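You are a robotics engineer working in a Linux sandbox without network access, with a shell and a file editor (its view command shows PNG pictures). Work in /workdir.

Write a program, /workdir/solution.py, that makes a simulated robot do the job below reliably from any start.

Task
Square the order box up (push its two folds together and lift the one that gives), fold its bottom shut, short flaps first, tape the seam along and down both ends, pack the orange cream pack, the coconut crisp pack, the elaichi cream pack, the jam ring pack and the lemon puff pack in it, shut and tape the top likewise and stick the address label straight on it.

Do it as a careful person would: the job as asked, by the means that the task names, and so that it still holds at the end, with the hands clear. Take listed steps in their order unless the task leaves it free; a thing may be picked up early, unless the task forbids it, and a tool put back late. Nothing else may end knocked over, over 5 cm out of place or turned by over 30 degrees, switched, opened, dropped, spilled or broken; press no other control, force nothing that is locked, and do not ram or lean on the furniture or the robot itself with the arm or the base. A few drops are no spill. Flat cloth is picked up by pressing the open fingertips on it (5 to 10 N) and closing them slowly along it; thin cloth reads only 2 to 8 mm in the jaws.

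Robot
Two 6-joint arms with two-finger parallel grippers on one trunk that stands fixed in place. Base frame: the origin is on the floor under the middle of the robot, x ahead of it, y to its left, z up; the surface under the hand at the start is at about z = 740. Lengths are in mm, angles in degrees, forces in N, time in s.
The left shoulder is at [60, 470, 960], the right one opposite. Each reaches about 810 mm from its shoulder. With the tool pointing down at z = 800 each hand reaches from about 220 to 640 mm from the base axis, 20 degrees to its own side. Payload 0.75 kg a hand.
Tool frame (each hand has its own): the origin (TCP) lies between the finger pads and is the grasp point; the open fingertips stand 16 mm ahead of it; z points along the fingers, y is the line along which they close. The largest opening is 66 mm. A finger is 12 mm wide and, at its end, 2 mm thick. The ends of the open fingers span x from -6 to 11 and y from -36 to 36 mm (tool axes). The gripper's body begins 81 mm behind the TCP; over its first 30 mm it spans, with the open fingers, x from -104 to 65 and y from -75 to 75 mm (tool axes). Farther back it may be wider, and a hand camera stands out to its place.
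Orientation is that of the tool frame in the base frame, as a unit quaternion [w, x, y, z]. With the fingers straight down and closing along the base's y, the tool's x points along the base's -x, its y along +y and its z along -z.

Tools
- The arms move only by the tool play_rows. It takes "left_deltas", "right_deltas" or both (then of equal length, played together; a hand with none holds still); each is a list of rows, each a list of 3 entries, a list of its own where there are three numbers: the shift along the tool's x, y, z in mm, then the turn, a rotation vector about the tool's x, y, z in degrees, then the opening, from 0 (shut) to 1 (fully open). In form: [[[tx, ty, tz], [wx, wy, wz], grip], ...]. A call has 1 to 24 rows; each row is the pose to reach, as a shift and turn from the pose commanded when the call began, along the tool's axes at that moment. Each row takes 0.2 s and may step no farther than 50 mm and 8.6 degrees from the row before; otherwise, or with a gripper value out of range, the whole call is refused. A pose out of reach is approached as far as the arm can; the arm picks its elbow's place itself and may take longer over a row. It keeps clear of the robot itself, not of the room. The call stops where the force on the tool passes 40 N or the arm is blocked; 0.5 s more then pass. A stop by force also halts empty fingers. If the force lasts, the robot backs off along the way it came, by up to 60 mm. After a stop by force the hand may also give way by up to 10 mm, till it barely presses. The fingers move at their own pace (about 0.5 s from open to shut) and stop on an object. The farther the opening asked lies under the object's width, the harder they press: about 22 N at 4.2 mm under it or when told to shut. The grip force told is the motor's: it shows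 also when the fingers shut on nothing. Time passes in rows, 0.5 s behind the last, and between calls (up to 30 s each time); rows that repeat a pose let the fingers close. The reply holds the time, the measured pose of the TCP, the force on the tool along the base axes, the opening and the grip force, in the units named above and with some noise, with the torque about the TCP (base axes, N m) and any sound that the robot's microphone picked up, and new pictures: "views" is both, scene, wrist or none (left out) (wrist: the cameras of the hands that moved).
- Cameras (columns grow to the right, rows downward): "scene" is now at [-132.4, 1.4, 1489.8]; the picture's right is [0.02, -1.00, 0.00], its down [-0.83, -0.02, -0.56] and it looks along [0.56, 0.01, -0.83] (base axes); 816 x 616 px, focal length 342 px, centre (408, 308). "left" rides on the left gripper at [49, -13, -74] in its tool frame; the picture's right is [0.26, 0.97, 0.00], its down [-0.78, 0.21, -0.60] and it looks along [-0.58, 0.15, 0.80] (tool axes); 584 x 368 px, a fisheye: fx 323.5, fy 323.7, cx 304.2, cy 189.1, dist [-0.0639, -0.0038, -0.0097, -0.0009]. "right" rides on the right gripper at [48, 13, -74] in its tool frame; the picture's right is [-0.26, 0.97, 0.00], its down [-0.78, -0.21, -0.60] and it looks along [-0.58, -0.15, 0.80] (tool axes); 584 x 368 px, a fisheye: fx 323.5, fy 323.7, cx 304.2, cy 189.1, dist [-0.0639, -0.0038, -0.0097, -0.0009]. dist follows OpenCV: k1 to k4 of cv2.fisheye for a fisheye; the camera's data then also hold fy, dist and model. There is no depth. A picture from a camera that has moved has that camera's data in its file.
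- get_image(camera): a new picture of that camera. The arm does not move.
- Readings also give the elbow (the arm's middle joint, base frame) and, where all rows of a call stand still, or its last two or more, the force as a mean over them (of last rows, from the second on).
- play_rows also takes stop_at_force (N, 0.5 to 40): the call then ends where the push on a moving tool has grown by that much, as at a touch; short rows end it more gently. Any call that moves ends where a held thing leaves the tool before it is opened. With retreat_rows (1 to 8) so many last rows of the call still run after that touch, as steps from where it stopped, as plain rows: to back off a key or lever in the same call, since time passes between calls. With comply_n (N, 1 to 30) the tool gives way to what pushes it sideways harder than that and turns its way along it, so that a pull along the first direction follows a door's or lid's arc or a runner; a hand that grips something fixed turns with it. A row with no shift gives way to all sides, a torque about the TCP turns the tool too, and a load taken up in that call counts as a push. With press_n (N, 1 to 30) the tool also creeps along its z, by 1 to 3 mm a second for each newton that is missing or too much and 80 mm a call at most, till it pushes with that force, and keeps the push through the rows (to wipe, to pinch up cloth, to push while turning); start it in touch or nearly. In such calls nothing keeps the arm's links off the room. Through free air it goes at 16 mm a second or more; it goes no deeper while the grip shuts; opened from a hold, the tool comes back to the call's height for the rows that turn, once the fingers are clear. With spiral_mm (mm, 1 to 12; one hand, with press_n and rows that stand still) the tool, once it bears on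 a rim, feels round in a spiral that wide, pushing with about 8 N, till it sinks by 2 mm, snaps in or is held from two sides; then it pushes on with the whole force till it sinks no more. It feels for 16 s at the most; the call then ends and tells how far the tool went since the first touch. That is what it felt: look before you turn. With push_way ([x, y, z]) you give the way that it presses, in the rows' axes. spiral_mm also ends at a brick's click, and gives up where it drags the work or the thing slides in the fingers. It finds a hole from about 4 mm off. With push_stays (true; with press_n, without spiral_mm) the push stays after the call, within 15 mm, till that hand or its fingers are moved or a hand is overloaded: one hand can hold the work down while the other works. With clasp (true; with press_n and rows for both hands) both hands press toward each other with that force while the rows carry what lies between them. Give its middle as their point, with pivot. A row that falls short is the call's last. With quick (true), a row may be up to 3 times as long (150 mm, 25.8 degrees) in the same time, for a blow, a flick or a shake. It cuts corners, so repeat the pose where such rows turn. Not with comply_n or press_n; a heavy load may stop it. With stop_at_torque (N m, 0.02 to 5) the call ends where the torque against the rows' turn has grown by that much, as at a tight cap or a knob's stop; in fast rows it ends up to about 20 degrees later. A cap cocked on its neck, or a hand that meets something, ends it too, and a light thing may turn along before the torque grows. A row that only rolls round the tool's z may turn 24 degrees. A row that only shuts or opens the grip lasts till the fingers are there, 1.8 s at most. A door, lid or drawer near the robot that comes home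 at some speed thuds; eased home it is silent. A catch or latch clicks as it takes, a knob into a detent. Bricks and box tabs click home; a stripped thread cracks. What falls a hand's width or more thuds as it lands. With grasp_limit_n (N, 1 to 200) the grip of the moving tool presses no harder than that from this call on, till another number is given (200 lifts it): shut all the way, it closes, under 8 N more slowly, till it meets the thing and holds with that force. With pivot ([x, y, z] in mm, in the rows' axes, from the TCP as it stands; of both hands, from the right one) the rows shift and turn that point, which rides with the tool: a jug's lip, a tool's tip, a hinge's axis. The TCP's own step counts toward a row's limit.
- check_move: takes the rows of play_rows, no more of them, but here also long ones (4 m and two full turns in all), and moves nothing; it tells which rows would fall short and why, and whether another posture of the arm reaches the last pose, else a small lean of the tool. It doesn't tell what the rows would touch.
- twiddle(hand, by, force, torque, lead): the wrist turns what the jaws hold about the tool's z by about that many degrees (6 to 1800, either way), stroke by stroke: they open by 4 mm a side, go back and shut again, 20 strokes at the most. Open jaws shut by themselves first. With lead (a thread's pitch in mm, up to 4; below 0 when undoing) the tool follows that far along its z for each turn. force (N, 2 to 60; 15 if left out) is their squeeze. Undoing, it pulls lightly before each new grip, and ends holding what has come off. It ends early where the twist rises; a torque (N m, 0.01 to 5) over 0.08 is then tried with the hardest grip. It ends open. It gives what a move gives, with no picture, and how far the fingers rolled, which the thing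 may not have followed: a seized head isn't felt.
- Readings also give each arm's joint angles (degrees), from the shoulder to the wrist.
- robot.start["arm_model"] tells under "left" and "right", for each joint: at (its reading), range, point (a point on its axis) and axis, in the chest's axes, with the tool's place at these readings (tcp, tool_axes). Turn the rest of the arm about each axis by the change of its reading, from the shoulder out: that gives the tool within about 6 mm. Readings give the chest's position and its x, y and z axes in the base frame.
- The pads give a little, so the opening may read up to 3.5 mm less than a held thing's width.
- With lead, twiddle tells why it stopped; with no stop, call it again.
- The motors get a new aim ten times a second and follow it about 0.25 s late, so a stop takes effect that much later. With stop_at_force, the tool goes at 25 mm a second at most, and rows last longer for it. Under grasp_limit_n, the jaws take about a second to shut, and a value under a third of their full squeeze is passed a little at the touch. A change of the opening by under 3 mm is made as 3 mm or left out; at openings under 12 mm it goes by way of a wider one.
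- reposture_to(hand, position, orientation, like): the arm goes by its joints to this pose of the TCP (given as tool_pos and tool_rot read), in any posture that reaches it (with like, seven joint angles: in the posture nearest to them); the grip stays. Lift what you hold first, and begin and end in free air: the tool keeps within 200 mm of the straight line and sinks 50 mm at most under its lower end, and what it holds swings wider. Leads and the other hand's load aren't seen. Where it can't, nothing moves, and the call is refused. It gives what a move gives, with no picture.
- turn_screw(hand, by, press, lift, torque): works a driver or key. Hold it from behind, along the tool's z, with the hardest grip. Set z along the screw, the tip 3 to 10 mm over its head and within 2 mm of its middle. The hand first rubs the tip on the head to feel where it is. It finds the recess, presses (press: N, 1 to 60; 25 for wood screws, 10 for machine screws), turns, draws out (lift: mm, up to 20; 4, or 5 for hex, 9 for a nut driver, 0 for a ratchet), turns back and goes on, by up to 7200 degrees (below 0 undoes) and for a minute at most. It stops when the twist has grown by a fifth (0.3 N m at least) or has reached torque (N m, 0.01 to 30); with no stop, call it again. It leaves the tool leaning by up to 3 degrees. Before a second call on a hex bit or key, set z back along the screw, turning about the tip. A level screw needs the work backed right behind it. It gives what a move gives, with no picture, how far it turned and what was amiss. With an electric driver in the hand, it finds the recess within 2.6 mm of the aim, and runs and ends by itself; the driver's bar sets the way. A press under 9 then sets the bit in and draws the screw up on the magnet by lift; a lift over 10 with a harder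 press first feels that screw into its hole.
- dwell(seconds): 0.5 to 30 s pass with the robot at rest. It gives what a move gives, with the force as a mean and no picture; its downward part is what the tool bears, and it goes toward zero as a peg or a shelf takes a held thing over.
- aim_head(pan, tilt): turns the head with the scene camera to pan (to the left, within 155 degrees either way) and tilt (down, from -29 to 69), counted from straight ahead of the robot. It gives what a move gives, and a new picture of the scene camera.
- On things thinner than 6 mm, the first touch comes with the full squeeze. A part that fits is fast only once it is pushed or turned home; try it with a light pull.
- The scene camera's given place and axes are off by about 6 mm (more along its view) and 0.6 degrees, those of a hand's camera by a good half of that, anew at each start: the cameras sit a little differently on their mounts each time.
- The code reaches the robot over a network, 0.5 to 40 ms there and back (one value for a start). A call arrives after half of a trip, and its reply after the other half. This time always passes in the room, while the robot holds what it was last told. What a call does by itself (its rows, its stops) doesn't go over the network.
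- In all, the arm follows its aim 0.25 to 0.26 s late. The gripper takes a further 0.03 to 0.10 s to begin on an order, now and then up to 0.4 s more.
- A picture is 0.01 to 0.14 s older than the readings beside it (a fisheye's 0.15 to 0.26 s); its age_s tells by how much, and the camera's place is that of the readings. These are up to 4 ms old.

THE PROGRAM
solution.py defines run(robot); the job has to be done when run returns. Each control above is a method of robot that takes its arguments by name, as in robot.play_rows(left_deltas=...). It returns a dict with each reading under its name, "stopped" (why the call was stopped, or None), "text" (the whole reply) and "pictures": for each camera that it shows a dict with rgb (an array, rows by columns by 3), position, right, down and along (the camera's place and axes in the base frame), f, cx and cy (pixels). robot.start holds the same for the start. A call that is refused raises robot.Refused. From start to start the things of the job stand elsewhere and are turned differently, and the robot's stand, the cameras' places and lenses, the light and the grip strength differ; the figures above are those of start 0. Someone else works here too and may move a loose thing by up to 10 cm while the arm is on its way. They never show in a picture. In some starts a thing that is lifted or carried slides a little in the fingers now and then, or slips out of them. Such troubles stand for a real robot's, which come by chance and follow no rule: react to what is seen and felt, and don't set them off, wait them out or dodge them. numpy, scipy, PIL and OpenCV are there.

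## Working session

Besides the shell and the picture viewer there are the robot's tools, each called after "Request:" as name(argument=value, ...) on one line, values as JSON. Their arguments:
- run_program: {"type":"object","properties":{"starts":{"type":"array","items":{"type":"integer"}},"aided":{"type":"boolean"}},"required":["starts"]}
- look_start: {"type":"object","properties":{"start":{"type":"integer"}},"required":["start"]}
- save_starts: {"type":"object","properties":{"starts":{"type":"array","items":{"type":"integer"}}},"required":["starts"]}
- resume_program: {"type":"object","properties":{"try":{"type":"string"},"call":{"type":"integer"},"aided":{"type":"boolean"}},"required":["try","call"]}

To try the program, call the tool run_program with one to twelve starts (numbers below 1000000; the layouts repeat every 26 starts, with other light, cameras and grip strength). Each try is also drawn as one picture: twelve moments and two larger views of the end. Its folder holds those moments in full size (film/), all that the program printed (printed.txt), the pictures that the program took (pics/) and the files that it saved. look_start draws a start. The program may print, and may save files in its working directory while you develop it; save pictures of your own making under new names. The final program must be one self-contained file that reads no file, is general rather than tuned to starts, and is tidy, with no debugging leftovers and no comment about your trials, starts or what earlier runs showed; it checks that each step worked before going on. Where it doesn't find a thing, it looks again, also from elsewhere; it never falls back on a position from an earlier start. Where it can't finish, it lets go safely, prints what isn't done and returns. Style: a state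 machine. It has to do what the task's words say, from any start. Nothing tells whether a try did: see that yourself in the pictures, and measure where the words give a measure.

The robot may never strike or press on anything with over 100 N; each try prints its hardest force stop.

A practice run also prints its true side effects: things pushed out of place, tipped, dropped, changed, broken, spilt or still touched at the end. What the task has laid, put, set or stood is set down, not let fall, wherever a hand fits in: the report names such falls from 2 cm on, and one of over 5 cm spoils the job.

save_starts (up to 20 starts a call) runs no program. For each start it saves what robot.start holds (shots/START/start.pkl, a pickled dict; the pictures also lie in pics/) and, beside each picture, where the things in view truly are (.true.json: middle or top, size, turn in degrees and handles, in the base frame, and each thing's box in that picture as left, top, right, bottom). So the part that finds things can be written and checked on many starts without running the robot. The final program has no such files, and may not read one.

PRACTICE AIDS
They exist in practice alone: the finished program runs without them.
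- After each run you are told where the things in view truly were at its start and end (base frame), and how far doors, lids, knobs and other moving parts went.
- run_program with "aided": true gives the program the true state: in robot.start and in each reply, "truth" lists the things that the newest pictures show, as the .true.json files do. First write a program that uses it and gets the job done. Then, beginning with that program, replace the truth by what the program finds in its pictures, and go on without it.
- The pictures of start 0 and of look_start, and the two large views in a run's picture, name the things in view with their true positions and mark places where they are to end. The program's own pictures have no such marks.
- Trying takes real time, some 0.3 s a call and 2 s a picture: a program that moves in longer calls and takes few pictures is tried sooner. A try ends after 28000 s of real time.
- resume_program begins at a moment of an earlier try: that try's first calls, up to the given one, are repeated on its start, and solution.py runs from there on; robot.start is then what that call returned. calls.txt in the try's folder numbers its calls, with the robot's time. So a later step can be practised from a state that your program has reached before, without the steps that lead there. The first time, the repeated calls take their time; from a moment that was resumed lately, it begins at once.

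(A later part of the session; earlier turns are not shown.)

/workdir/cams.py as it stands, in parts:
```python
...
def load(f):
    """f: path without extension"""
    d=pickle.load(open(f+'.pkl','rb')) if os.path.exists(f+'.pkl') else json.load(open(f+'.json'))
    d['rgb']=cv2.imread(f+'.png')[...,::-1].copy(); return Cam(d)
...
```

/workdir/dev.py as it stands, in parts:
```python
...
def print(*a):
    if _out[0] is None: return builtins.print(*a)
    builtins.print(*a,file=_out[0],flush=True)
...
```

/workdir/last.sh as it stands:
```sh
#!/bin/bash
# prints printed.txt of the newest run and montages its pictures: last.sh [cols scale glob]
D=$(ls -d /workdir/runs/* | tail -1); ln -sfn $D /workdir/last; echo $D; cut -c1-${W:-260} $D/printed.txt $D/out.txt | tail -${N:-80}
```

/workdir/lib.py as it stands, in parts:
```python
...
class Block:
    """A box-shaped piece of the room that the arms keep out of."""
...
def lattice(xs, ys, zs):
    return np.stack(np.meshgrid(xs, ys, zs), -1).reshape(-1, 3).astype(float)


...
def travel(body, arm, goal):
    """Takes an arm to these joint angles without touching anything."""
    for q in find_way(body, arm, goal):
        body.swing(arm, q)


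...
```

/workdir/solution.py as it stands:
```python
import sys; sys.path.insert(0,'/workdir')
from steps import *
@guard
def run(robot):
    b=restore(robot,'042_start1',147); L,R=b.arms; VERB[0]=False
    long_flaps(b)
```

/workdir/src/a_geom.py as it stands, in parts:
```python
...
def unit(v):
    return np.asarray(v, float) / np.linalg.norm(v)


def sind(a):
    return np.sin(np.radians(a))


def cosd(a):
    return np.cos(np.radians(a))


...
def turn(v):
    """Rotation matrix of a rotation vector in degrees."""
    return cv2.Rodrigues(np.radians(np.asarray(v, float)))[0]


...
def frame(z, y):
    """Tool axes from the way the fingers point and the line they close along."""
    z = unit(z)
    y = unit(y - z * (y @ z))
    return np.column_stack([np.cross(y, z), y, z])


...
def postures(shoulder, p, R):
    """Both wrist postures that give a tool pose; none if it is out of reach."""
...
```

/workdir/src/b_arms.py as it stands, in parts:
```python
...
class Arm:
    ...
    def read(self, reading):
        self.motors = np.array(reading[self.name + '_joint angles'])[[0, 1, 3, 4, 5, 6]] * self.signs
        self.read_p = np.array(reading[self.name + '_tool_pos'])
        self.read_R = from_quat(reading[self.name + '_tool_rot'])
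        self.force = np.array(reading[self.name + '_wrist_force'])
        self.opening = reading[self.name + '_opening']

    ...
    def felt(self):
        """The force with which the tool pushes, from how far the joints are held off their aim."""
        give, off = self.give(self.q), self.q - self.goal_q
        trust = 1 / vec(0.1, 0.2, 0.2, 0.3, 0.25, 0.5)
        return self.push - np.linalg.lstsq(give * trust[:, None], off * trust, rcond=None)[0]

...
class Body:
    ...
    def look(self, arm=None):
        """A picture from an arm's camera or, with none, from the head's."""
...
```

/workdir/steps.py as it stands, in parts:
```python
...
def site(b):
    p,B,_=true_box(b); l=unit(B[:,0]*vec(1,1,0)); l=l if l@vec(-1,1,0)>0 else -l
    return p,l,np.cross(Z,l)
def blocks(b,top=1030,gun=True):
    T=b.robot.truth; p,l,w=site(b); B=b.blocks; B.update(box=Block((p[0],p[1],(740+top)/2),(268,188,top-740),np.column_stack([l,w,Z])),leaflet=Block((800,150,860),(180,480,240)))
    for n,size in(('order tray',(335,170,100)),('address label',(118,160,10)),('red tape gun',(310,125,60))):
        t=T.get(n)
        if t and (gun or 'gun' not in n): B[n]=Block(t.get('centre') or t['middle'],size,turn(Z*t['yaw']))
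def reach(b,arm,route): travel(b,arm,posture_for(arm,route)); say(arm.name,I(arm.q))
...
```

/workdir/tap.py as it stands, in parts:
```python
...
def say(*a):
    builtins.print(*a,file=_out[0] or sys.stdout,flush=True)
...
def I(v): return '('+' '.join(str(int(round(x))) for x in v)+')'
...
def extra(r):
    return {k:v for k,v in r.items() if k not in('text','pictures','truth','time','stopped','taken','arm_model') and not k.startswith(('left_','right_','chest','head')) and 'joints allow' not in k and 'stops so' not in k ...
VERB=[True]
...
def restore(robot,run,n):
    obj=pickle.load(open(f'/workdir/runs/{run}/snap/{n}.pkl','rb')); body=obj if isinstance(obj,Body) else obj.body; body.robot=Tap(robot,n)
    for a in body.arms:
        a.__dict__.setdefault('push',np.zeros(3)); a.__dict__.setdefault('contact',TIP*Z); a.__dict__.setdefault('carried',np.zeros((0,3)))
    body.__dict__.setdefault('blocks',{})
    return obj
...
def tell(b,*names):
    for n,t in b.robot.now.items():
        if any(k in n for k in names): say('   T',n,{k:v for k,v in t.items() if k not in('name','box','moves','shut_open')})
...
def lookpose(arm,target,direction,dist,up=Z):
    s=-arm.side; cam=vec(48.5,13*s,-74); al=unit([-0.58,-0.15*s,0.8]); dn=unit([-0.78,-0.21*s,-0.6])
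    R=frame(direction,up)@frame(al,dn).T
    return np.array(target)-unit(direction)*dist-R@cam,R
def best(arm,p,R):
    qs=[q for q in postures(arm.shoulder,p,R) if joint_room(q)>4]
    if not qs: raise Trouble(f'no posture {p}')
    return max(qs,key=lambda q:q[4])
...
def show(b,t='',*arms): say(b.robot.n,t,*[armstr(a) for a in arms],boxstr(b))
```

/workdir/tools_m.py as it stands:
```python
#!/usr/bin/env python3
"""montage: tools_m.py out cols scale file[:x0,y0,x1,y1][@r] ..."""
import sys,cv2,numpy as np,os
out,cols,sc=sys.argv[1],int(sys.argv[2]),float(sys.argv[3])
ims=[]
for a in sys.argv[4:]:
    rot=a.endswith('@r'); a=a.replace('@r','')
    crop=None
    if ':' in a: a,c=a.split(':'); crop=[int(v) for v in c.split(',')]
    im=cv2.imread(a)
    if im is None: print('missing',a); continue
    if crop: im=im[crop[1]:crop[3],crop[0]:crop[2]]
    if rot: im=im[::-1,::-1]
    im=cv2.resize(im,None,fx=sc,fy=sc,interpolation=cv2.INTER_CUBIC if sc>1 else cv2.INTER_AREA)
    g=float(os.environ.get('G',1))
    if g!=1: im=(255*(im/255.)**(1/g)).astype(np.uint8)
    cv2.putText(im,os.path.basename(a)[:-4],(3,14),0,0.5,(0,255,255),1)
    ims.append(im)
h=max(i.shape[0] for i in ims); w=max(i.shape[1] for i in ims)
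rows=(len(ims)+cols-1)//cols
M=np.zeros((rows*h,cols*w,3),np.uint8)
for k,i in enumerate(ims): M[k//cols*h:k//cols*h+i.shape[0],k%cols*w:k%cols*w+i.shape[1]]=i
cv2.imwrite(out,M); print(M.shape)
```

```bash
cd /workdir && ./last.sh | cut -c1-260; ls last/p; cat runs/008_start5/solution.py; grep -n "def gun_in_hand" -A22 dev.py
```

```text
/workdir/runs/043_start1
left (-46 15 79 -17 56 -150)
right (46 -16 120 33 41 -26)
154 (20, 0, 5, 12, 5) L(378 24 1017) lag(5 5 0) push(-3 -6 -2) F(0 8 2) o44 R(308 -115 1012) lag(-1 -1 0) push(5 5 -2) F(-6 -7 2) o0 box(393 -75 883) l136/0 w/-0 h/-90 e4 bbf=15 fbf=15 lbf=88 lw=88 rbf=88 rw=88
155 (45, 0, 6, 20, 20) L(360 8 1008) lag(5 3 -1) push(-5 -2 -3) F(2 5 3) o44 R(328 -98 997) lag(-5 4 -1) push(3 0 -3) F(-6 -3 5) o0 box(392 -74 883) l137/0 w/-0 h/-90 e3 bbf=40 fbf=42 lbf=88 lw=89 rbf=88 rw=89
156 (70, 0, 6, 28, 20) L(350 2 985) lag(11 7 -2) push(-4 -2 -5) F(2 4 3) o44 R(351 -85 981) lag(-6 4 0) push(4 1 -6) F(-5 -3 6) o0 box(403 -65 883) l144/-0 w/-0 h/-90 e2 bbf=65 fbf=63 lbf=88 lw=90 rbf=88 rw=90
157 (85, 0, 7, 30, 12) L(338 -6 964) lag(6 5 -4) push(-3 1 -3) F(0 3 5) o44 R(354 -83 960) lag(-9 4 -4) push(2 -2 -4) F(-2 2 7) o0 box(400 -66 883) l144/0 w/0 h/-90 e3 bbf=84 fbf=87 lbf=90 lw=92 rbf=90 rw=92
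158 (90, 0, 7, 30, 0) L(336 -8 954) lag(8 5 -4) push(-2 0 -4) F(0 4 3) o44 R(355 -82 956) lag(-8 5 -2) push(3 -1 -6) F(-2 0 11) o0 box(401 -65 883) l144/0 w/0 h/-90 e3 bbf=89 fbf=90 lbf=90 lw=92 rbf=90 rw=92
161 held box(401 -65 883) l144/0 w/0 h/-90 e3 bbf=89 fbf=90 lbf=90 lw=92 rbf=90 rw=92
162 press L(336 -9 952) lag(8 5 -6) push(-2 1 -11) F(2 1 13) o44 box(401 -65 883) l144/0 w/0 h/-90 e3 bbf=90 fbf=90 lbf=90 lw=92 rbf=90 rw=92
163 alone L(336 -9 952) lag(7 5 -6) push(-2 1 -11) F(2 1 16) o44 box(400 -65 883) l144/0 w/0 h/-90 e3 bbf=90 fbf=90 lbf=90 lw=92 rbf=90 rw=92
166 end L(336 -9 952) lag(7 5 -6) push(-2 1 -11) F(1 0 14) o44 box(400 -65 883) l144/0 w/0 h/-90 e3 bbf=90 fbf=90 lbf=90 lw=92 rbf=90
160_scene.pkl
160_scene.png
166_scene.pkl
166_scene.png
import sys; sys.path.insert(0,'/workdir')
from dev import *
def run(robot):
    b=Bot(robot); L,R=b.L,b.R
    b.repost(R,A(330,-400,1000),frame(-Z,Y)); b.head(0,50)
    g=b.truth['red tape gun']; G=rv([0,0,g['yaw']]); u,v,w=G.T
    inc=30;p=np.array(g['handles'][0])+u*38-Z*10; Rg=frame(-Z*cosd(inc)+u*sind(inc),v)
    b.go(R,p+Z*70,Rg,0.6); b.settle(R,p+Z*70,Rg)
    b.by(R,-Z*70,step=15)
    b.by(R,0*Z,g=0,hold=3)
    b.by(R,A(3,2,200),step=15,hold=3,views='scene'); rol,G=gun_in_hand(b)
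    d=-X
    b.go(R,*gun_pose(rol,G,A(470,-110,850),d,20),views='scene'); rol,G=gun_in_hand(b)
    b.repost(L,*lookpose('left',A(430,-110,790),A(0,-1,-0.45),260,Z))
    t=gun_pose(rol,G,A(500,-110,800),d,20); b.go(R,*t); b.settle(R,*t); b.pic('left'); b.tell('gun'); gun_in_hand(b)
    b.by(R,-Z*45,step=8,hold=2); b.pic('left'); b.tell('gun','back wall'); gun_in_hand(b)
    b.by(R,-Z*6,step=8,hold=2)
    for i in range(3):
        b.by(R,d*50,step=8,hold=1); b.pic('left'); b.tell('gun','back wall'); gun_in_hand(b)
    b.by(R,Z*60,step=8,hold=2); b.pic('left'); b.pic();  b.tell('gun','back wall'); gun_in_hand(b)
121:def gun_in_hand(b):
122-    """roller centre and gun axes in the measured tool frame, from truth, assuming v = tool y"""
123-    g=b.truth['red tape gun']; h=b.R; c=h.mR.T@(np.array(g['centre'])-h.mp); d=h.mR.T@(np.array(g['centre'])-g['handles'][0])
124-    a=np.degrees(np.arctan2(d[2],-d[0])); u=A(-cosd(a),0,sind(a)); G=np.column_stack([u,Y,np.cross(u,Y)])
125-    print('   gun pivot',round(a,1),'side',round(d[1]-17.3,1),'centre in tool (gun axes)',G.T@c)
126-    return c+G@A(141.5,-50.5,0),G
127-def gun_pose(rol,G,p,d,lean):
128-    """tool pose that puts the roller centre at p, running toward d, handle leaning forward by lean"""
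129-    d=unit(d); u=-Z*cosd(lean)-d*sind(lean); v=-d*cosd(lean)+Z*sind(lean)
130-    R=np.column_stack([u,v,np.cross(u,v)])@G.T
131-    return np.array(p)-R@rol,R
132-def tipat(p,R,d=16): return np.array(p,float)-R[:,2]*d,R
133-def angles(b):
134-    print('   ANG',' '.join(f"{''.join(w[0] for w in n.split())}={t['now']}" for n,t in sorted(b.now.items()) if 'now' in t), '| box',*[b.now.get('order box',{}).get(k) for k in('centre','yaw','tilt')])
135-SG={'left':A(-1,1,1,-1,1,-1),'right':np.ones(6)}
136-LO=A(-175,-104,2,-175,-105,-175); HI=A(175,70,178,175,126,175)
137-def fk(hand,q,full=False):
138-    W=rv([0,0,q[0]]); S=SH[hand]; E=S+W@rv([0,q[1]+11.25,0])@A(0,0,305.9); F=W@rv([0,q[1]+q[2]-90,0]); P=E+300*F[:,0]
139-    F4=F@rv([q[3],0,0]); F5=F4@rv([0,q[4],0]); F6=F5@rv([q[5],0,0]); R=np.column_stack([-F6[:,2],F6[:,1],F6[:,0]]); p=P+200*R[:,2]
140-    if full: return p,R,np.array([S,S,E,P,P,P]),np.array([Z,W[:,1],W[:,1],F[:,0],F4[:,1],F5[:,0]])
141-    return p,R
142-def jac(hand,q,at=None):
143-    p,R,pts,ax=fk(hand,q,True); at=p if at is None else at
```

```bash
cd /workdir && cat >> steps.py <<'E'
def gun_in_hand(b,keep=True):
    g=b.robot.now.get('red tape gun'); R=b.right
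    if not g: say('   gun not seen'); return
    p,T=R.pose; c=T.T@(np.array(g['centre'])-p); d=T.T@(np.array(g['centre'])-g['handles'][0])
    a=np.degrees(np.arctan2(d[2],-d[0])); u=vec(-cosd(a),0,sind(a)); G=np.column_stack([u,Y,np.cross(u,Y)])
    say('   gun pivot %.1f twist %.1f'%(a,(d[1]-17.3)/1.63),'centre',I(G.T@c))
    if keep:
        R.gun=G; R.contact=c+G@vec(141.5,-50.5,0); R.load=(4.5,c+G@vec(25,0,0))
        R.carried=c+np.vstack([lattice((-153,-100,-40),(-30,-5),(-20,20)),lattice((-20,34,90),(-48,8,62),(-29,29)),lattice((125,153),(-62,-22),(-29,29))])@G.T
def gun_pose(b,p,d,a,f=O):
    u=-Z*cosd(a)-d*sind(a); v=-d*cosd(a)+Z*sind(a); T=np.column_stack([u,v,np.cross(u,v)])@b.right.gun.T
    return p-T@b.right.contact,T,0,f
def take_gun(b):
    R=b.right; g=b.robot.now['red tape gun']; u,v,w=turn(Z*g['yaw']).T
    p=np.array(g['handles'][0])+u*38-Z*10; T=frame(-Z*cosd(30)+u*sind(30),v); R.contact=TIP*Z; b.gun_home=(p,T)
    b.go(R,(*R.goal,.7)); reach(b,R,[(p+Z*80,T),(p,T)]); b.go(R,(p,T),step=15); b.go(R,(p,T,0),wait=4); b.blocks.pop('red tape gun')
    R.load=(4.5,T.T@u*80); b.go(R,(p+Z*40,T),step=8); show(b,'lifted',R); gun_in_hand(b)
E
cat > solution.py <<'E'
import sys; sys.path.insert(0,'/workdir')
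from steps import *
@guard
def run(robot):
    b=restore(robot,'043_start1',166); L,R=b.arms; VERB[0]=False
    if robot.__class__.__name__=='Fake': b.robot.now['red tape gun']=dict(centre=[421,-334,769],yaw=-9,handles=[[326,-336,769]]); b.robot.truth.update(b.robot.now)
    else: b.look()
    blocks(b,945); p,l,w=site(b); take_gun(b) if robot.__class__.__name__!='Fake' else None
    if robot.__class__.__name__=='Fake':
        u=vec(-cosd(30),0,sind(30)); R.gun=np.column_stack([u,Y,np.cross(u,Y)]); R.contact=R.gun@vec(197,-33,10)
    top=p+Z*57
    def at(e,z,a=0,fe=0,fz=0): return gun_pose(b,top+l*e+Z*z,l,a,l*fe-Z*fz)
    K=[at(-190,-30),at(-165,-55),at(-146,-55),at(-146,-55,0,4),at(-146,-25,0,4),at(-146,0,0,4),at(-142.5,8.5,0,3,3),at(-134,12,0,0,6),at(-80,12,5,0,8),at(-10,12,10,0,8)]
    reach(b,R,K)
    for k in K[1:]:
        st=b.go(R,k,step=8,wait=1); show(b,'',R); say(extra(b.robot.reply)); gun_in_hand(b,False)
        if st: break
    b.look(); b.look(R); b.look(L); tell(b,'tape')
E
python dry.py 043_start1 166; grep -E '^(left|right)' tmp/dry/out.txt
```

```text
dry ok, 20 s,  {'hands': (76, [64, 16]), 'table': (195, [64, 16]), 'stand': (128, [64, 14, 14]), 'pitch': (28, [64, 16]), 'room': (5, [64, 16])}
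right (19 19 75 49 42 121)
```

Request:
resume_program(try="043_start1", call=166, aided=true)

```text
start 1: the program ran to its end; ended at 324 s after 2 calls; force stops 0; side effects: order box back bottom is still touched; order box front bottom is still touched; picture: runs/044_start1/film.png
truly, at the start (base frame, mm): order box middle [421.0, 104.0, 742.0], turned -84.0 degrees; orange cream pack middle [313.0, 355.0, 766.0], turned -84.0 degrees; order box inside top [374.0, 99.0, 833.0], turned -84.0 degrees; coconut crisp pack middle [376.0, 367.0, 766.0], turned -87.0 degrees; elaichi cream pack middle [440.0, 367.0, 766.0], turned -83.0 degrees; jam ring pack middle [503.0, 379.0, 766.0], turned -86.0 degrees; lemon puff pack middle [568.0, 379.0, 766.0], turned -84.0 degrees; address label middle [637.0, -190.0, 815.0], turned -90.0 degrees; order box back bottom flap middle [340.0, -85.0, 752.0], turned to 0.0 degrees (shut 90.0, open 0.0); order box back wall middle [438.0, -75.0, 752.0], turned to 178.0 degrees (shut 90.0, open 0.0); order box front bottom flap middle [322.0, 94.0, 742.0], turned to 0.0 degrees (shut 90.0, open 0.0); order box left bottom flap middle [322.0, 135.0, 749.0], turned to 0.0 degrees (shut 90.0, open 0.0); order box left wall middle [417.0, 144.0, 749.0], turned to 2.0 degrees (shut 90.0, open 0.0); order tray middle [440.0, 370.0, 746.0], turned -85.0 degrees; order box back top flap middle [537.0, -65.0, 752.0], turned to 0.0 degrees (shut 90.0, open 0.0); order box front top flap middle [519.0, 114.0, 742.0], turned to 0.0 degrees (shut 90.0, open 0.0)
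truly, at the end (base frame, mm): order box middle [348.0, -141.0, 884.0], turned -36.0 degrees; orange cream pack middle [313.0, 355.0, 766.0], turned -84.0 degrees; order box inside top [402.0, -67.0, 931.0], turned -36.0 degrees; coconut crisp pack middle [376.0, 367.0, 766.0], turned -87.0 degrees; elaichi cream pack middle [440.0, 367.0, 766.0], turned -83.0 degrees; jam ring pack middle [503.0, 379.0, 766.0], turned -86.0 degrees; lemon puff pack middle [568.0, 379.0, 766.0], turned -84.0 degrees; address label middle [637.0, -190.0, 815.0], turned -90.0 degrees; order box left bottom flap middle [332.0, -13.0, 933.0], turned to 90.0 degrees (shut 90.0, open 0.0); order box left wall middle [294.0, 13.0, 884.0], turned to 91.8 degrees (shut 90.0, open 0.0); order box back bottom flap middle [425.0, -27.0, 937.0], turned to 90.3 degrees (shut 90.0, open 0.0); order box front bottom flap middle [375.0, -104.0, 937.0], turned to 90.2 degrees (shut 90.0, open 0.0); order box back wall middle [452.0, 10.0, 884.0], turned to 88.2 degrees (shut 90.0, open 0.0); order box left top flap middle [294.0, 13.0, 789.0], turned to -0.0 degrees (shut 90.0, open 0.0); order box right bottom flap middle [469.0, -118.0, 933.0], turned to 90.0 degrees (shut 90.0, open 0.0); order box back top flap middle [452.0, 10.0, 785.0], turned to -0.3 degrees (shut 90.0, open 0.0)
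truly, parts that move: order box back bottom flap turns from 90 (shut) to 0 (open) degrees: 0 at the start, 0 to 90.3 on the way, 90.3 at the end; order box back wall turns from 90 (shut) to 0 (open) degrees: 178 at the start, 88.2 to 178 on the way, 88.2 at the end; order box front bottom flap turns from 90 (shut) to 0 (open) degrees: 0 at the start, 0 to 90.3 on the way, 90.2 at the end; order box left bottom flap turns from 90 (shut) to 0 (open) degrees: 0 at the start, 0 to 90 on the way, 90 at the end; order box left wall turns from 90 (shut) to 0 (open) degrees: 2 at the start, 2 to 91.8 on the way, 91.8 at the end; order box back top flap turns from 90 (shut) to 0 (open) degrees: 0 at the start, -0.3 to 0.6 on the way, -0.3 at the end; order box front top flap turns from 90 (shut) to 0 (open) degrees: 0 at the start, -0.2 to 1.3 on the way, -0.2 at the end; order box right bottom flap turns from 90 (shut) to 0 (open) degrees: 88.5 at the start, 88.5 to 90 on the way, 90 at the end
```

```bash
cd /workdir && ./last.sh | grep -v '^$' | cut -c1-200; ls last/p last/film
```

```text
/workdir/runs/044_start1
FAILED KeyError('red tape gun') [64, 8, 82]
last/film:
00_284s.png
01_284s.png
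02_300s.png
03_300s.png
04_317s.png
05_317s.png
06_323s.png
07_323s.png
08_324s.png
09_324s.png
10_324s.png
11_324s.png

last/p:
166_scene.png
168_scene.pkl
168_scene.png
```

```bash
cd /workdir && python - <<'E'
s=open('steps.py').read()
s=s.replace("def take_gun(b):\n    R=b.right; g=b.robot.now['red tape gun']; u,v,w=turn(Z*g['yaw']).T\n    p=np.array(g['handles'][0])+u*38-Z*10","def take_gun(b,g):\n    R=b.right; u,v,w=turn(Z*g['yaw']).T\n    p=np.array(g['centre'])-u*55.3-v*17.3-Z*10")
s=s.replace("b.blocks.pop('red tape gun')","b.blocks.pop('red tape gun',0)").replace("show(b,'lifted',R); gun_in_hand(b)","b.look(R); show(b,'lifted',R)\n    u=vec(-cosd(30),0,sind(30)); R.gun=np.column_stack([u,Y,np.cross(u,Y)]); R.contact=R.gun@vec(197,-33,10); gun_in_hand(b)")
open('steps.py','w').write(s)
s=open('solution.py').read()
a=s.index("    if robot.__class__"); z=s.index("    top=")
s=s[:a]+"    blocks(b,945); p,l,w=site(b); take_gun(b,dict(centre=[421,-334,769],yaw=-9))\n"+s[z:]
s=s.replace("    reach(b,R,K)\n","    reach(b,R,K); b.look(); gun_in_hand(b,False)\n")
open('solution.py','w').write(s)
E
python dry.py 043_start1 166; grep -E '^(left|right)' tmp/dry/out.txt
```

```text
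dry ok, 32 s,  {'hands': (80, [64, 12]), 'table': (3, [64, 6, 84]), 'stand': (87, [64, 6, 84]), 'pitch': (20, [64, 6, 85]), 'room': (5, [64, 12])}
right (35 4 142 -59 24 97)
right (19 19 75 49 43 121)
```

Request:
resume_program(try="043_start1", call=166, aided=true)

```text
start 1: the program ran to its end; ended at 332 s after 7 calls; force stops 0; side effects: order box back bottom is still touched; order box front bottom is still touched; order gun is still touched; picture: runs/045_start1/film.png
truly, at the start (base frame, mm): order box middle [421.0, 104.0, 742.0], turned -84.0 degrees; orange cream pack middle [313.0, 355.0, 766.0], turned -84.0 degrees; order box inside top [374.0, 99.0, 833.0], turned -84.0 degrees; coconut crisp pack middle [376.0, 367.0, 766.0], turned -87.0 degrees; elaichi cream pack middle [440.0, 367.0, 766.0], turned -83.0 degrees; jam ring pack middle [503.0, 379.0, 766.0], turned -86.0 degrees; lemon puff pack middle [568.0, 379.0, 766.0], turned -84.0 degrees; address label middle [637.0, -190.0, 815.0], turned -90.0 degrees; order box back bottom flap middle [340.0, -85.0, 752.0], turned to 0.0 degrees (shut 90.0, open 0.0); order box back wall middle [438.0, -75.0, 752.0], turned to 178.0 degrees (shut 90.0, open 0.0); order box front bottom flap middle [322.0, 94.0, 742.0], turned to 0.0 degrees (shut 90.0, open 0.0); order box left bottom flap middle [322.0, 135.0, 749.0], turned to 0.0 degrees (shut 90.0, open 0.0); order box left wall middle [417.0, 144.0, 749.0], turned to 2.0 degrees (shut 90.0, open 0.0); order tray middle [440.0, 370.0, 746.0], turned -85.0 degrees; order box back top flap middle [537.0, -65.0, 752.0], turned to 0.0 degrees (shut 90.0, open 0.0); order box front top flap middle [519.0, 114.0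, 742.0], turned to 0.0 degrees (shut 90.0, open 0.0)
truly, at the end (base frame, mm): order box middle [348.0, -141.0, 884.0], turned -36.0 degrees; orange cream pack middle [313.0, 355.0, 766.0], turned -84.0 degrees; order box inside top [402.0, -67.0, 931.0], turned -36.0 degrees; coconut crisp pack middle [376.0, 367.0, 766.0], turned -87.0 degrees; elaichi cream pack middle [440.0, 367.0, 766.0], turned -83.0 degrees; jam ring pack middle [503.0, 379.0, 766.0], turned -86.0 degrees; lemon puff pack middle [568.0, 379.0, 766.0], turned -84.0 degrees; address label middle [637.0, -190.0, 815.0], turned -90.0 degrees; order box left bottom flap middle [331.0, -13.0, 933.0], turned to 90.0 degrees (shut 90.0, open 0.0); order box left wall middle [294.0, 13.0, 884.0], turned to 91.7 degrees (shut 90.0, open 0.0); red tape gun middle [422.0, -334.0, 805.0], turned -8.0 degrees; order box back bottom flap middle [425.0, -27.0, 937.0], turned to 90.3 degrees (shut 90.0, open 0.0); order box front bottom flap middle [375.0, -105.0, 937.0], turned to 90.2 degrees (shut 90.0, open 0.0); order box left top flap middle [294.0, 13.0, 789.0], turned to -0.0 degrees (shut 90.0, open 0.0); order box right bottom flap middle [469.0, -118.0, 933.0], turned to 90.0 degrees (shut 90.0, open 0.0); order box front top flap middle [349.0, -140.0, 785.0], turned to 1.7 degrees (shut 90.0, open 0.0)
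truly, parts that move: order box back bottom flap turns from 90 (shut) to 0 (open) degrees: 0 at the start, 0 to 90.3 on the way, 90.3 at the end; order box back wall turns from 90 (shut) to 0 (open) degrees: 178 at the start, 178 to 178 on the way, 178 at the end; order box front bottom flap turns from 90 (shut) to 0 (open) degrees: 0 at the start, 0 to 90.2 on the way, 90.2 at the end; order box left bottom flap turns from 90 (shut) to 0 (open) degrees: 0 at the start, 0 to 90 on the way, 90 at the end; order box left wall turns from 90 (shut) to 0 (open) degrees: 2 at the start, 2 to 91.8 on the way, 91.7 at the end; order box back top flap turns from 90 (shut) to 0 (open) degrees: 0 at the start, 0 to 0 on the way, 0 at the end; order box front top flap turns from 90 (shut) to 0 (open) degrees: 0 at the start, 0 to 1.7 on the way, 1.7 at the end; order box left top flap turns from 90 (shut) to 0 (open) degrees: -0 at the start, -0 to -0 on the way, -0 at the end
```

```bash
cd /workdir && ./last.sh | grep -v '^$' | cut -c1-200; ls last/p
```

```text
/workdir/runs/045_start1
right (35 3 141 -60 24 97)
173 lifted R(362 -343 800) lag(-1 0 1) push(4 1 -3) F(2 0 -5) o22 box(400 -65 883) l144/-0 w/-0 h/-90 e4 bbf=90 fbf=90 ftf=2 lbf=90 lw=92 rw=92
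   gun pivot 34.1 twist 0.7 centre (57 18 10)
FAILED Trouble('the right arm has no posture for [ 586. -190. 1109.]') [64, 10, 14, 615]
166_scene.png
173_right.pkl
173_right.png
```

```bash
cd /workdir && cat > tmp/t.py <<'E'
import sys; sys.path.insert(0,'/workdir')
from steps import *
b=pickle.load(open('/workdir/runs/045_start1/snap/173.pkl','rb')); R=b.right
a=34.1; u=vec(-cosd(a),0,sind(a)); R.gun=np.column_stack([u,Y,np.cross(u,Y)]); R.contact=R.gun@(vec(57,18,10)+vec(141.5,-50.5,0))
for psi,c in((144,vec(400,-65,941)),(135,vec(390,-80,941)),(135,vec(390,-80,853))):
  l=turn(Z*psi)[:,0]; print(psi,c)
  for e,z,a in((-190,-30,0),(-146,-55,0),(-134,12,0),(-80,12,5),(-10,12,10),(-10,12,30),(60,12,40),(134,12,55),(146,-50,55),(146,-50,35)):
    print((e,z,a),[I(q) for q in postures(R.shoulder,*gun_pose(b,c+l*e+Z*z,l,a)[:2])])
E
python tmp/t.py
```

```text
144 [400. -65. 941.]
(-190, -30, 0) ['(19 19 72 41 47 128)', '(19 19 72 -139 -47 -52)']
(-146, -55, 0) ['(24 14 83 42 38 127)', '(24 14 83 -138 -38 -53)']
(-134, 12, 0) ['(25 13 72 33 47 139)', '(25 13 72 -147 -47 -41)']
(-80, 12, 5) ['(36 6 81 20 39 150)', '(36 6 81 -160 -39 -30)']
(-10, 12, 10) ['(50 3 86 -4 35 173)', '(50 3 86 176 -35 -7)']
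(-10, 12, 30) ['(66 4 89 -45 39 -161)', '(66 4 89 135 -39 19)']
(60, 12, 40) ['(82 12 83 -62 53 -148)', '(82 12 83 118 -53 32)']
(134, 12, 55) ['(96 30 67 -72 70 -150)', '(96 30 67 108 -70 30)']
(146, -50, 55) ['(97 34 71 -76 68 -140)', '(97 34 71 104 -68 40)']
(146, -50, 35) ['(89 20 81 -64 55 -136)', '(89 20 81 116 -55 44)']
135 [390. -80. 941.]
(-190, -30, 0) ['(18 7 88 38 38 133)', '(18 7 88 -142 -38 -47)']
(-146, -55, 0) ['(24 5 96 36 30 135)', '(24 5 96 -144 -30 -45)']
(-134, 12, 0) ['(26 3 86 25 40 149)', '(26 3 86 -155 -40 -31)']
(-80, 12, 5) ['(38 -1 90 5 35 168)', '(38 -1 90 -175 -35 -12)']
(-10, 12, 10) ['(54 0 90 -22 37 -166)', '(54 0 90 158 -37 14)']
(-10, 12, 30) ['(69 6 87 -53 49 -149)', '(69 6 87 127 -49 31)']
(60, 12, 40) ['(83 18 75 -63 63 -146)', '(83 18 75 117 -63 34)']
(134, 12, 55) ['(94 41 46 -70 80 -156)', '(94 41 46 110 -80 24)']
(146, -50, 55) ['(95 45 52 -72 78 -147)', '(95 45 52 108 -78 33)']
(146, -50, 35) ['(89 28 69 -63 65 -136)', '(89 28 69 117 -65 44)']
135 [390. -80. 853.]
(-190, -30, 0) ['(18 11 100 56 27 111)', '(18 11 100 -124 -27 -69)']
(-146, -55, 0) ['(24 10 107 63 19 106)', '(24 10 107 -117 -19 -74)']
(-134, 12, 0) ['(26 5 100 39 26 133)', '(26 5 100 -141 -26 -47)']
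(-80, 12, 5) ['(38 1 104 9 19 163)', '(38 1 104 -171 -19 -17)']
(-10, 12, 10) ['(54 2 104 -35 23 -150)', '(54 2 104 145 -23 30)']
(-10, 12, 30) ['(69 9 100 -67 40 -129)', '(69 9 100 113 -40 51)']
(60, 12, 40) ['(83 21 87 -71 57 -129)', '(83 21 87 109 -57 51)']
(134, 12, 55) ['(94 44 59 -74 75 -141)', '(94 44 59 106 -75 39)']
(146, -50, 55) ['(95 50 59 -75 74 -135)', '(95 50 59 105 -74 45)']
(146, -50, 35) ['(89 32 79 -70 59 -121)', '(89 32 79 110 -59 59)']
```

```bash
cd /workdir && python - <<'E'
s=open('solution.py').read()
s=s.replace("'043_start1',166","'045_start1',173").replace("take_gun(b,dict(centre=[421,-334,769],yaw=-9))","gun_in_hand(b)").replace("at(-80,12,5,0,8),at(-10,12,10,0,8)","at(-90,12,0,0,8),at(-30,12,0,0,8)")
open('solution.py','w').write(s)
E
python dry.py 045_start1 173; grep -E '^(left|right)' tmp/dry/out.txt
```

```text
DRY FAILED Trouble('the right arm finds no free way') [64, 10, 14]
```

```bash
cd /workdir && sed -i 's/^    reach(b,R,K); /    b.go(R,(R.goal[0]+Z*130-Y*30,R.goal[1])); say(clearance(b,R,R.goal_q),clearance(b,R,posture_for(R,K)),I(R.q),I(posture_for(R,K))); reach(b,R,K); /' solution.py; time python dry.py 045_start1 173; head -3 tmp/dry/out.txt
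```

```text
dry ok, 24 s,  {'hands': (125, [64, 12]), 'table': (75, [64, 10]), 'stand': (94, [64, 10]), 'pitch': (22, [64, 10]), 'room': (6, [64, 12])}
   gun pivot 34.1 twist 0.7 centre (57 18 10)
59.97774478152143 44.50000000000006 (29 -15 137 -31 37 59) (19 19 72 41 47 128)
right (19 20 71 41 47 128)
real	0m0.587s
user	0m0.521s
sys	0m0.052s
```

Request:
resume_program(try="045_start1", call=173, aided=true)

```text
start 1: the program ran to its end; ended at 356 s after 20 calls; force stops 0; side effects: order box back bottom is still touched; order box front bottom is still touched; order gun is still touched; picture: runs/046_start1/film.png
truly, at the start (base frame, mm): order box middle [421.0, 104.0, 742.0], turned -84.0 degrees; orange cream pack middle [313.0, 355.0, 766.0], turned -84.0 degrees; order box inside top [374.0, 99.0, 833.0], turned -84.0 degrees; coconut crisp pack middle [376.0, 367.0, 766.0], turned -87.0 degrees; elaichi cream pack middle [440.0, 367.0, 766.0], turned -83.0 degrees; jam ring pack middle [503.0, 379.0, 766.0], turned -86.0 degrees; lemon puff pack middle [568.0, 379.0, 766.0], turned -84.0 degrees; address label middle [637.0, -190.0, 815.0], turned -90.0 degrees; order box back bottom flap middle [340.0, -85.0, 752.0], turned to 0.0 degrees (shut 90.0, open 0.0); order box back wall middle [438.0, -75.0, 752.0], turned to 178.0 degrees (shut 90.0, open 0.0); order box front bottom flap middle [322.0, 94.0, 742.0], turned to 0.0 degrees (shut 90.0, open 0.0); order box left bottom flap middle [322.0, 135.0, 749.0], turned to 0.0 degrees (shut 90.0, open 0.0); order box left wall middle [417.0, 144.0, 749.0], turned to 2.0 degrees (shut 90.0, open 0.0); order tray middle [440.0, 370.0, 746.0], turned -85.0 degrees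; order box back top flap middle [537.0, -65.0, 752.0], turned to 0.0 degrees (shut 90.0, open 0.0); order box front top flap middle [519.0, 114.0, 742.0], turned to 0.0 degrees (shut 90.0, open 0.0)
truly, at the end (base frame, mm): order box middle [336.0, -144.0, 884.0], turned -39.0 degrees; orange cream pack middle [313.0, 355.0, 766.0], turned -84.0 degrees; order box inside top [393.0, -73.0, 931.0], turned -39.0 degrees; coconut crisp pack middle [376.0, 367.0, 766.0], turned -87.0 degrees; elaichi cream pack middle [440.0, 367.0, 766.0], turned -83.0 degrees; jam ring pack middle [503.0, 379.0, 766.0], turned -86.0 degrees; lemon puff pack middle [568.0, 379.0, 766.0], turned -84.0 degrees; address label middle [637.0, -190.0, 815.0], turned -90.0 degrees; order box left bottom flap middle [325.0, -16.0, 933.0], turned to 90.0 degrees (shut 90.0, open 0.0); order box left wall middle [288.0, 12.0, 884.0], turned to 91.8 degrees (shut 90.0, open 0.0); red tape gun middle [508.0, -155.0, 1081.0], turned -42.0 degrees; order box back bottom flap middle [418.0, -33.0, 937.0], turned to 90.3 degrees (shut 90.0, open 0.0); order box front bottom flap middle [364.0, -109.0, 937.0], turned to 90.2 degrees (shut 90.0, open 0.0); order box left top flap middle [288.0, 12.0, 789.0], turned to -0.0 degrees (shut 90.0, open 0.0); order box right bottom flap middle [457.0, -126.0, 933.0], turned to 90.0 degrees (shut 90.0, open 0.0); order box front top flap middle [337.0, -143.0, 785.0], turned to 2.9 degrees (shut 90.0, open 0.0)
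truly, parts that move: order box back bottom flap turns from 90 (shut) to 0 (open) degrees: 0 at the start, 0 to 90.3 on the way, 90.3 at the end; order box back wall turns from 90 (shut) to 0 (open) degrees: 178 at the start, 178 to 178 on the way, 178 at the end; order box front bottom flap turns from 90 (shut) to 0 (open) degrees: 0 at the start, 0 to 90.2 on the way, 90.2 at the end; order box left bottom flap turns from 90 (shut) to 0 (open) degrees: 0 at the start, 0 to 90 on the way, 90 at the end; order box left wall turns from 90 (shut) to 0 (open) degrees: 2 at the start, 2 to 91.8 on the way, 91.8 at the end; order box back top flap turns from 90 (shut) to 0 (open) degrees: 0 at the start, 0 to 0 on the way, 0 at the end; order box front top flap turns from 90 (shut) to 0 (open) degrees: 0 at the start, 0 to 2.9 on the way, 2.9 at the end; order box left top flap turns from 90 (shut) to 0 (open) degrees: -0 at the start, -0 to -0 on the way, -0 at the end
```

```bash
cd /workdir && ./last.sh | grep -v '^$' | cut -c1-200; ls last/p
```

```text
/workdir/runs/046_start1
   gun pivot 34.1 twist 0.7 centre (57 18 10)
59.97774478152143 44.50000000000006 (29 -14 138 -31 36 59) (19 19 72 41 47 128)
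right (19 19 71 41 48 128)
   gun pivot 33.9 twist 0.3 centre (59 19 11)
179  R(566 -174 1080) lag(0 0 -4) push(1 0 1) F(6 2 -3) o22 box(400 -66 883) l144/0 w/-0 h/-90 e4 bbf=90 fbf=90 lbf=90 lw=92 rbf=90 rw=92
   gun pivot 33.8 twist 0.1 centre (59 18 11)
180  R(551 -164 1080) lag(0 -1 -4) push(1 1 0) F(5 1 -3) o22 box(400 -66 883) l144/0 w/-0 h/-90 e4 bbf=90 fbf=90 lbf=90 lw=92 rbf=90 rw=92
   gun pivot 33.4 twist -0.2 centre (59 18 11)
181  R(549 -161 1080) lag(-2 2 -4) push(-2 2 2) F(6 -1 -4) o22 box(400 -66 883) l144/0 w/-0 h/-90 e4 bbf=90 fbf=90 lbf=90 lw=92 rbf=90 rw=92
   gun pivot 34.2 twist 0.8 centre (59 19 11)
182  R(548 -158 1113) lag(-4 5 -1) push(-3 2 1) F(3 -1 -7) o22 box(400 -66 883) l144/0 w/-0 h/-90 e3 bbf=90 fbf=90 ftf=2 lbf=90 lw=92 rbf=90
   gun pivot 34.5 twist 2.2 centre (58 20 11)
183  R(547 -156 1141) lag(-4 6 2) push(-2 1 -1) F(2 -2 -5) o22 box(400 -66 883) l144/0 w/-0 h/-90 e3 bbf=90 fbf=90 ftf=2 lbf=90 lw=92 rbf=90
   gun pivot 34.7 twist 2.0 centre (58 21 11)
184  R(545 -155 1144) lag(-3 5 -4) push(-1 1 -2) F(2 0 -5) o22 box(400 -66 883) l144/0 w/-0 h/-90 e3 bbf=90 fbf=90 ftf=2 lbf=90 lw=92 rbf=90
   gun pivot 35.0 twist 1.8 centre (58 20 11)
185  R(543 -158 1133) lag(2 -2 -18) push(0 0 2) F(4 2 -3) o22 box(400 -66 883) l144/0 w/-0 h/-90 e3 bbf=90 fbf=90 ftf=2 lbf=90 lw=92 rbf=90
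   gun pivot 34.8 twist 1.7 centre (58 20 11)
186  R(519 -146 1131) lag(13 -17 -20) push(-4 3 2) F(8 1 -2) o22 box(400 -66 883) l144/0 w/-0 h/-90 e3 bbf=90 fbf=90 ftf=2 lbf=90 lw=92 rbf=90
{'heard': 'rip'}
   gun pivot 36.9 twist 5.8 centre (58 24 12)
187  R(483 -122 1130) lag(26 -28 -21) push(-9 3 4) F(11 -2 -4) o25 box(392 -71 883) l142/-0 w/-0 h/-90 e4 bbf=90 fbf=90 ftf=3 lbf=90 lw=92 rbf=90
   gun pivot 36.1 twist 11.8 centre (55 32 12)
   T red tape gun {'centre': [508.0, -155.0, 1081.0], 'size': [307.0, 125.0, 58.0], 'yaw': -42.0, 'tilt': 85, 'foot_top_z': [914.0, 1249.0], 'handles': [[469.0, -126.0, 1163.0]]}
173_right.png
178_scene.pkl
178_scene.png
189_scene.pkl
189_scene.png
191_right.pkl
191_right.png
193_left.pkl
193_left.png
```

```bash
cd /workdir && ./tools_m.py tmp/m.png 2 1.3 last/p/189_scene.png:280,60,700,360 last/p/191_right.png last/film/11*.png last/p/193_left.png
```

```text
(1040, 1664, 3)
```

View /workdir/runs/046_start1/film.png

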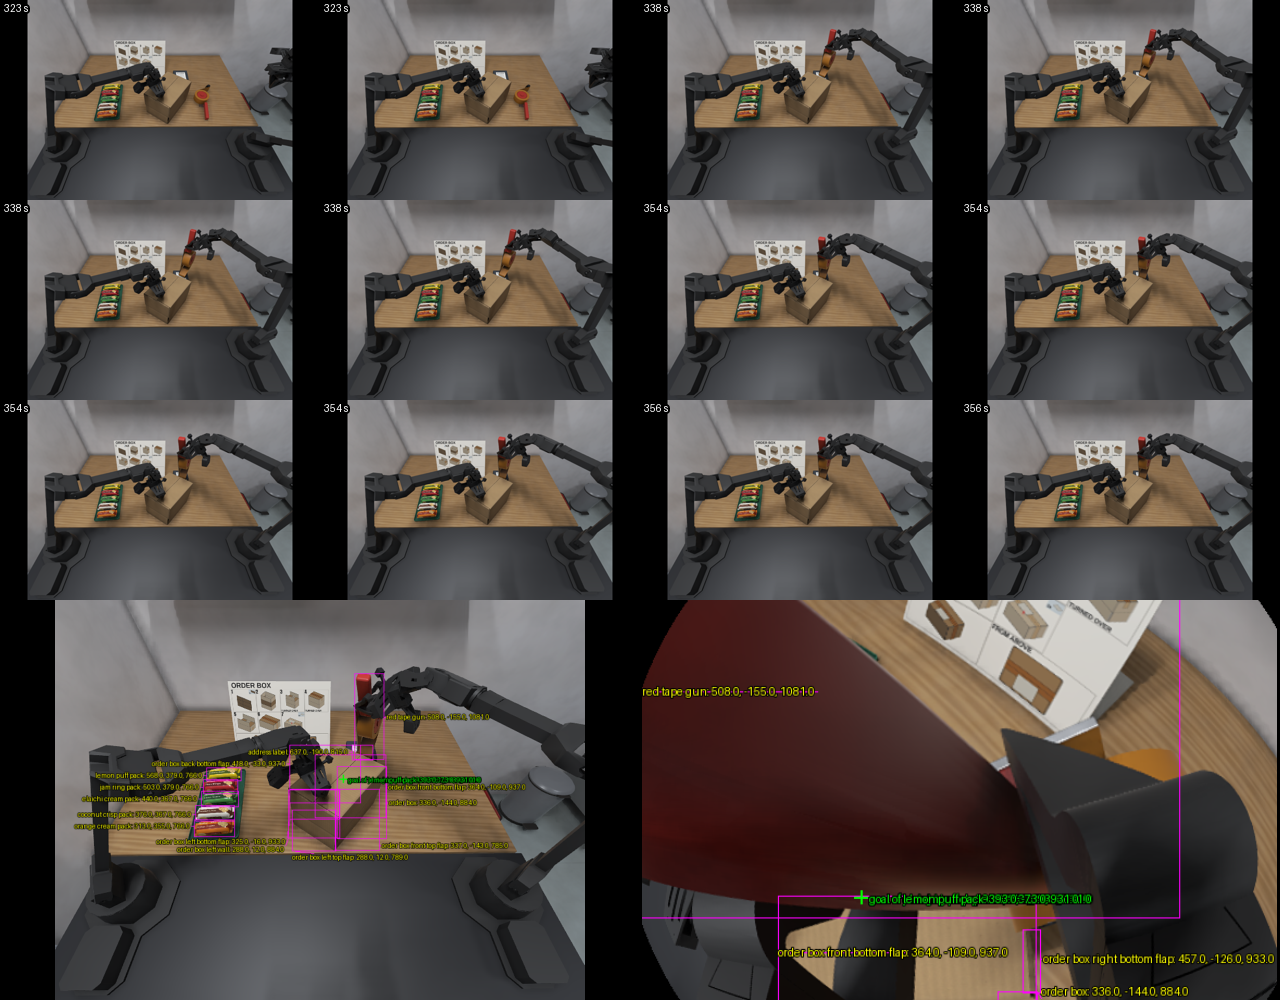

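```bash
cd /workdir && cat >> steps.py <<'E'
def roller(b):
    g=b.robot.now.get('red tape gun')
    if not g: return 'gun?'
    p,l,w=site(b); c=np.array(g['centre']); d=unit(c-g['handles'][0]); n=unit(np.cross(d,-l)); m=np.cross(n,d)
    u=d*cosd(10.5)-m*sind(10.5); v=np.cross(n,u); r=c+141.5*u-50.5*v-p-Z*57
    R=b.right; q,T=R.pose; k=q+T@R.contact-p-Z*57
    return f'roller{I([r@l,r@w,r[2]])} a{np.degrees(np.arctan2(-u@l,-u[2])):.0f} kin{I([k@l,k@w,k[2]])} push{I([R.felt@l,R.felt@w,R.felt[2]])} F{I([R.force@l,R.force@w,R.force[2]])} o{R.opening:.0f} {extra(b.robot.reply)}'
E
cat > solution.py <<'E'
import sys; sys.path.insert(0,'/workdir')
from steps import *
@guard
def run(robot):
    b=restore(robot,'046_start1',178); L,R=b.arms; VERB[0]=False
    p,l,w=site(b); top=p+Z*57
    def at(e,z,a=0,fe=0,fz=0): return gun_pose(b,top+l*e+Z*z,l,a,l*fe-Z*fz)
    K=[at(-165,-55),at(-146,-55),at(-146,-55,0,3),at(-146,-55,0,5),at(-146,-30,0,5),at(-146,-5,0,5),at(-143,10,0,4),at(-134,18,0,2),at(-115,16,0,2),at(-100,12,0,2,5),at(-70,12,0,2,8),at(-40,12,0,2,8)]
    for k in K:
        st=b.go(R,k,step=8,wait=1); say(b.robot.n,roller(b))
        if st: break
    b.look(); show(b); tell(b,'tape')
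    q,T=L.goal; b.go(L,(q,T,None,O),(q+Z*10,T),step=5); show(b,'left up')
    b.go(L,(q+Z*60-w*40,T)); show(b,'left up'); b.look()
    b.blocks['gun']=Block(top+Z*150-l*60,(120,120,300))
    for i,(t,d) in enumerate(((top-l*100,w-Z*.5+l*.9),(top-l*100,w-Z*.6))):
        try: travel(b,L,best(L,*lookpose(L,t,d,220))); b.look(L)
        except Trouble as e: say(e)
E
python dry.py 046_start1 178; tail -3 tmp/dry/out.txt | cut -c1-150
```

```text
dry ok, 20 s,  {'hands': (96, [64, 14]), 'table': (190, [64, 13]), 'stand': (120, [64, 13]), 'pitch': (38, [64, 10]), 'room': (5, [64, 13])}
194 left up box(401 -66 883) l144/-0 w/0 h/-90 e3 bbf=90 fbf=90 ftf=2 lbf=90 lw=92 rbf=90
no posture [602.9 -99.1 981.7]
no posture [ 549.   -32.4 1003.8]
```

```bash
cd /workdir && sed -i 's/((top-l\*100,w-Z\*.5+l\*.9),(top-l\*100,w-Z\*.6))/((top-l*100,w*.9-Z*.5-l*.5),)/' solution.py && python dry.py 046_start1 178; tail -1 tmp/dry/out.txt | cut -c1-150
```

```text
dry ok, 20 s,  {'hands': (96, [64, 14]), 'table': (190, [64, 13]), 'stand': (120, [64, 13]), 'pitch': (38, [64, 10]), 'room': (5, [64, 13])}
no posture [496.3  -6.2 993.4]
```

Request:
resume_program(try="046_start1", call=178, aided=true)

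```text
start 1: the program ran to its end; ended at 360 s after 18 calls; force stops 0; side effects: order gun is still touched; picture: runs/047_start1/film.png
truly, at the start (base frame, mm): order box middle [421.0, 104.0, 742.0], turned -84.0 degrees; orange cream pack middle [313.0, 355.0, 766.0], turned -84.0 degrees; order box inside top [374.0, 99.0, 833.0], turned -84.0 degrees; coconut crisp pack middle [376.0, 367.0, 766.0], turned -87.0 degrees; elaichi cream pack middle [440.0, 367.0, 766.0], turned -83.0 degrees; jam ring pack middle [503.0, 379.0, 766.0], turned -86.0 degrees; lemon puff pack middle [568.0, 379.0, 766.0], turned -84.0 degrees; address label middle [637.0, -190.0, 815.0], turned -90.0 degrees; order box back bottom flap middle [340.0, -85.0, 752.0], turned to 0.0 degrees (shut 90.0, open 0.0); order box back wall middle [438.0, -75.0, 752.0], turned to 178.0 degrees (shut 90.0, open 0.0); order box front bottom flap middle [322.0, 94.0, 742.0], turned to 0.0 degrees (shut 90.0, open 0.0); order box left bottom flap middle [322.0, 135.0, 749.0], turned to 0.0 degrees (shut 90.0, open 0.0); order box left wall middle [417.0, 144.0, 749.0], turned to 2.0 degrees (shut 90.0, open 0.0); order tray middle [440.0, 370.0, 746.0], turned -85.0 degrees; order box back top flap middle [537.0, -65.0, 752.0], turned to 0.0 degrees (shut 90.0, open 0.0); order box front top flap middle [519.0, 114.0, 742.0], turned to 0.0 degrees (shut 90.0, open 0.0)
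truly, at the end (base frame, mm): order box middle [347.0, -141.0, 884.0], turned -36.0 degrees; orange cream pack middle [313.0, 355.0, 766.0], turned -84.0 degrees; order box inside top [402.0, -68.0, 931.0], turned -36.0 degrees; coconut crisp pack middle [376.0, 367.0, 766.0], turned -87.0 degrees; elaichi cream pack middle [440.0, 367.0, 766.0], turned -83.0 degrees; jam ring pack middle [503.0, 379.0, 766.0], turned -86.0 degrees; lemon puff pack middle [568.0, 379.0, 766.0], turned -84.0 degrees; address label middle [637.0, -190.0, 815.0], turned -90.0 degrees; red tape gun middle [470.0, -121.0, 1093.0], turned -51.0 degrees; order box left bottom flap middle [331.0, -14.0, 933.0], turned to 90.0 degrees (shut 90.0, open 0.0); order box back bottom flap middle [425.0, -27.0, 937.0], turned to 90.3 degrees (shut 90.0, open 0.0); order box left wall middle [294.0, 12.0, 884.0], turned to 91.7 degrees (shut 90.0, open 0.0); order box front bottom flap middle [375.0, -105.0, 937.0], turned to 90.2 degrees (shut 90.0, open 0.0); order box left top flap middle [294.0, 12.0, 789.0], turned to -0.0 degrees (shut 90.0, open 0.0); order box front top flap middle [348.0, -140.0, 785.0], turned to 1.8 degrees (shut 90.0, open 0.0); order box right top flap middle [506.0, -144.0, 789.0], turned to 0.0 degrees (shut 90.0, open 0.0)
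truly, parts that move: order box back bottom flap turns from 90 (shut) to 0 (open) degrees: 0 at the start, 0 to 90.3 on the way, 90.3 at the end; order box back wall turns from 90 (shut) to 0 (open) degrees: 178 at the start, 178 to 178 on the way, 178 at the end; order box front bottom flap turns from 90 (shut) to 0 (open) degrees: 0 at the start, 0 to 90.3 on the way, 90.2 at the end; order box left bottom flap turns from 90 (shut) to 0 (open) degrees: 0 at the start, 0 to 90 on the way, 90 at the end; order box left wall turns from 90 (shut) to 0 (open) degrees: 2 at the start, 2 to 91.7 on the way, 91.7 at the end; order box back top flap turns from 90 (shut) to 0 (open) degrees: 0 at the start, 0 to 0 on the way, 0 at the end; order box front top flap turns from 90 (shut) to 0 (open) degrees: 0 at the start, 0 to 1.8 on the way, 1.8 at the end; order box left top flap turns from 90 (shut) to 0 (open) degrees: -0 at the start, -0 to -0 on the way, -0 at the end
```

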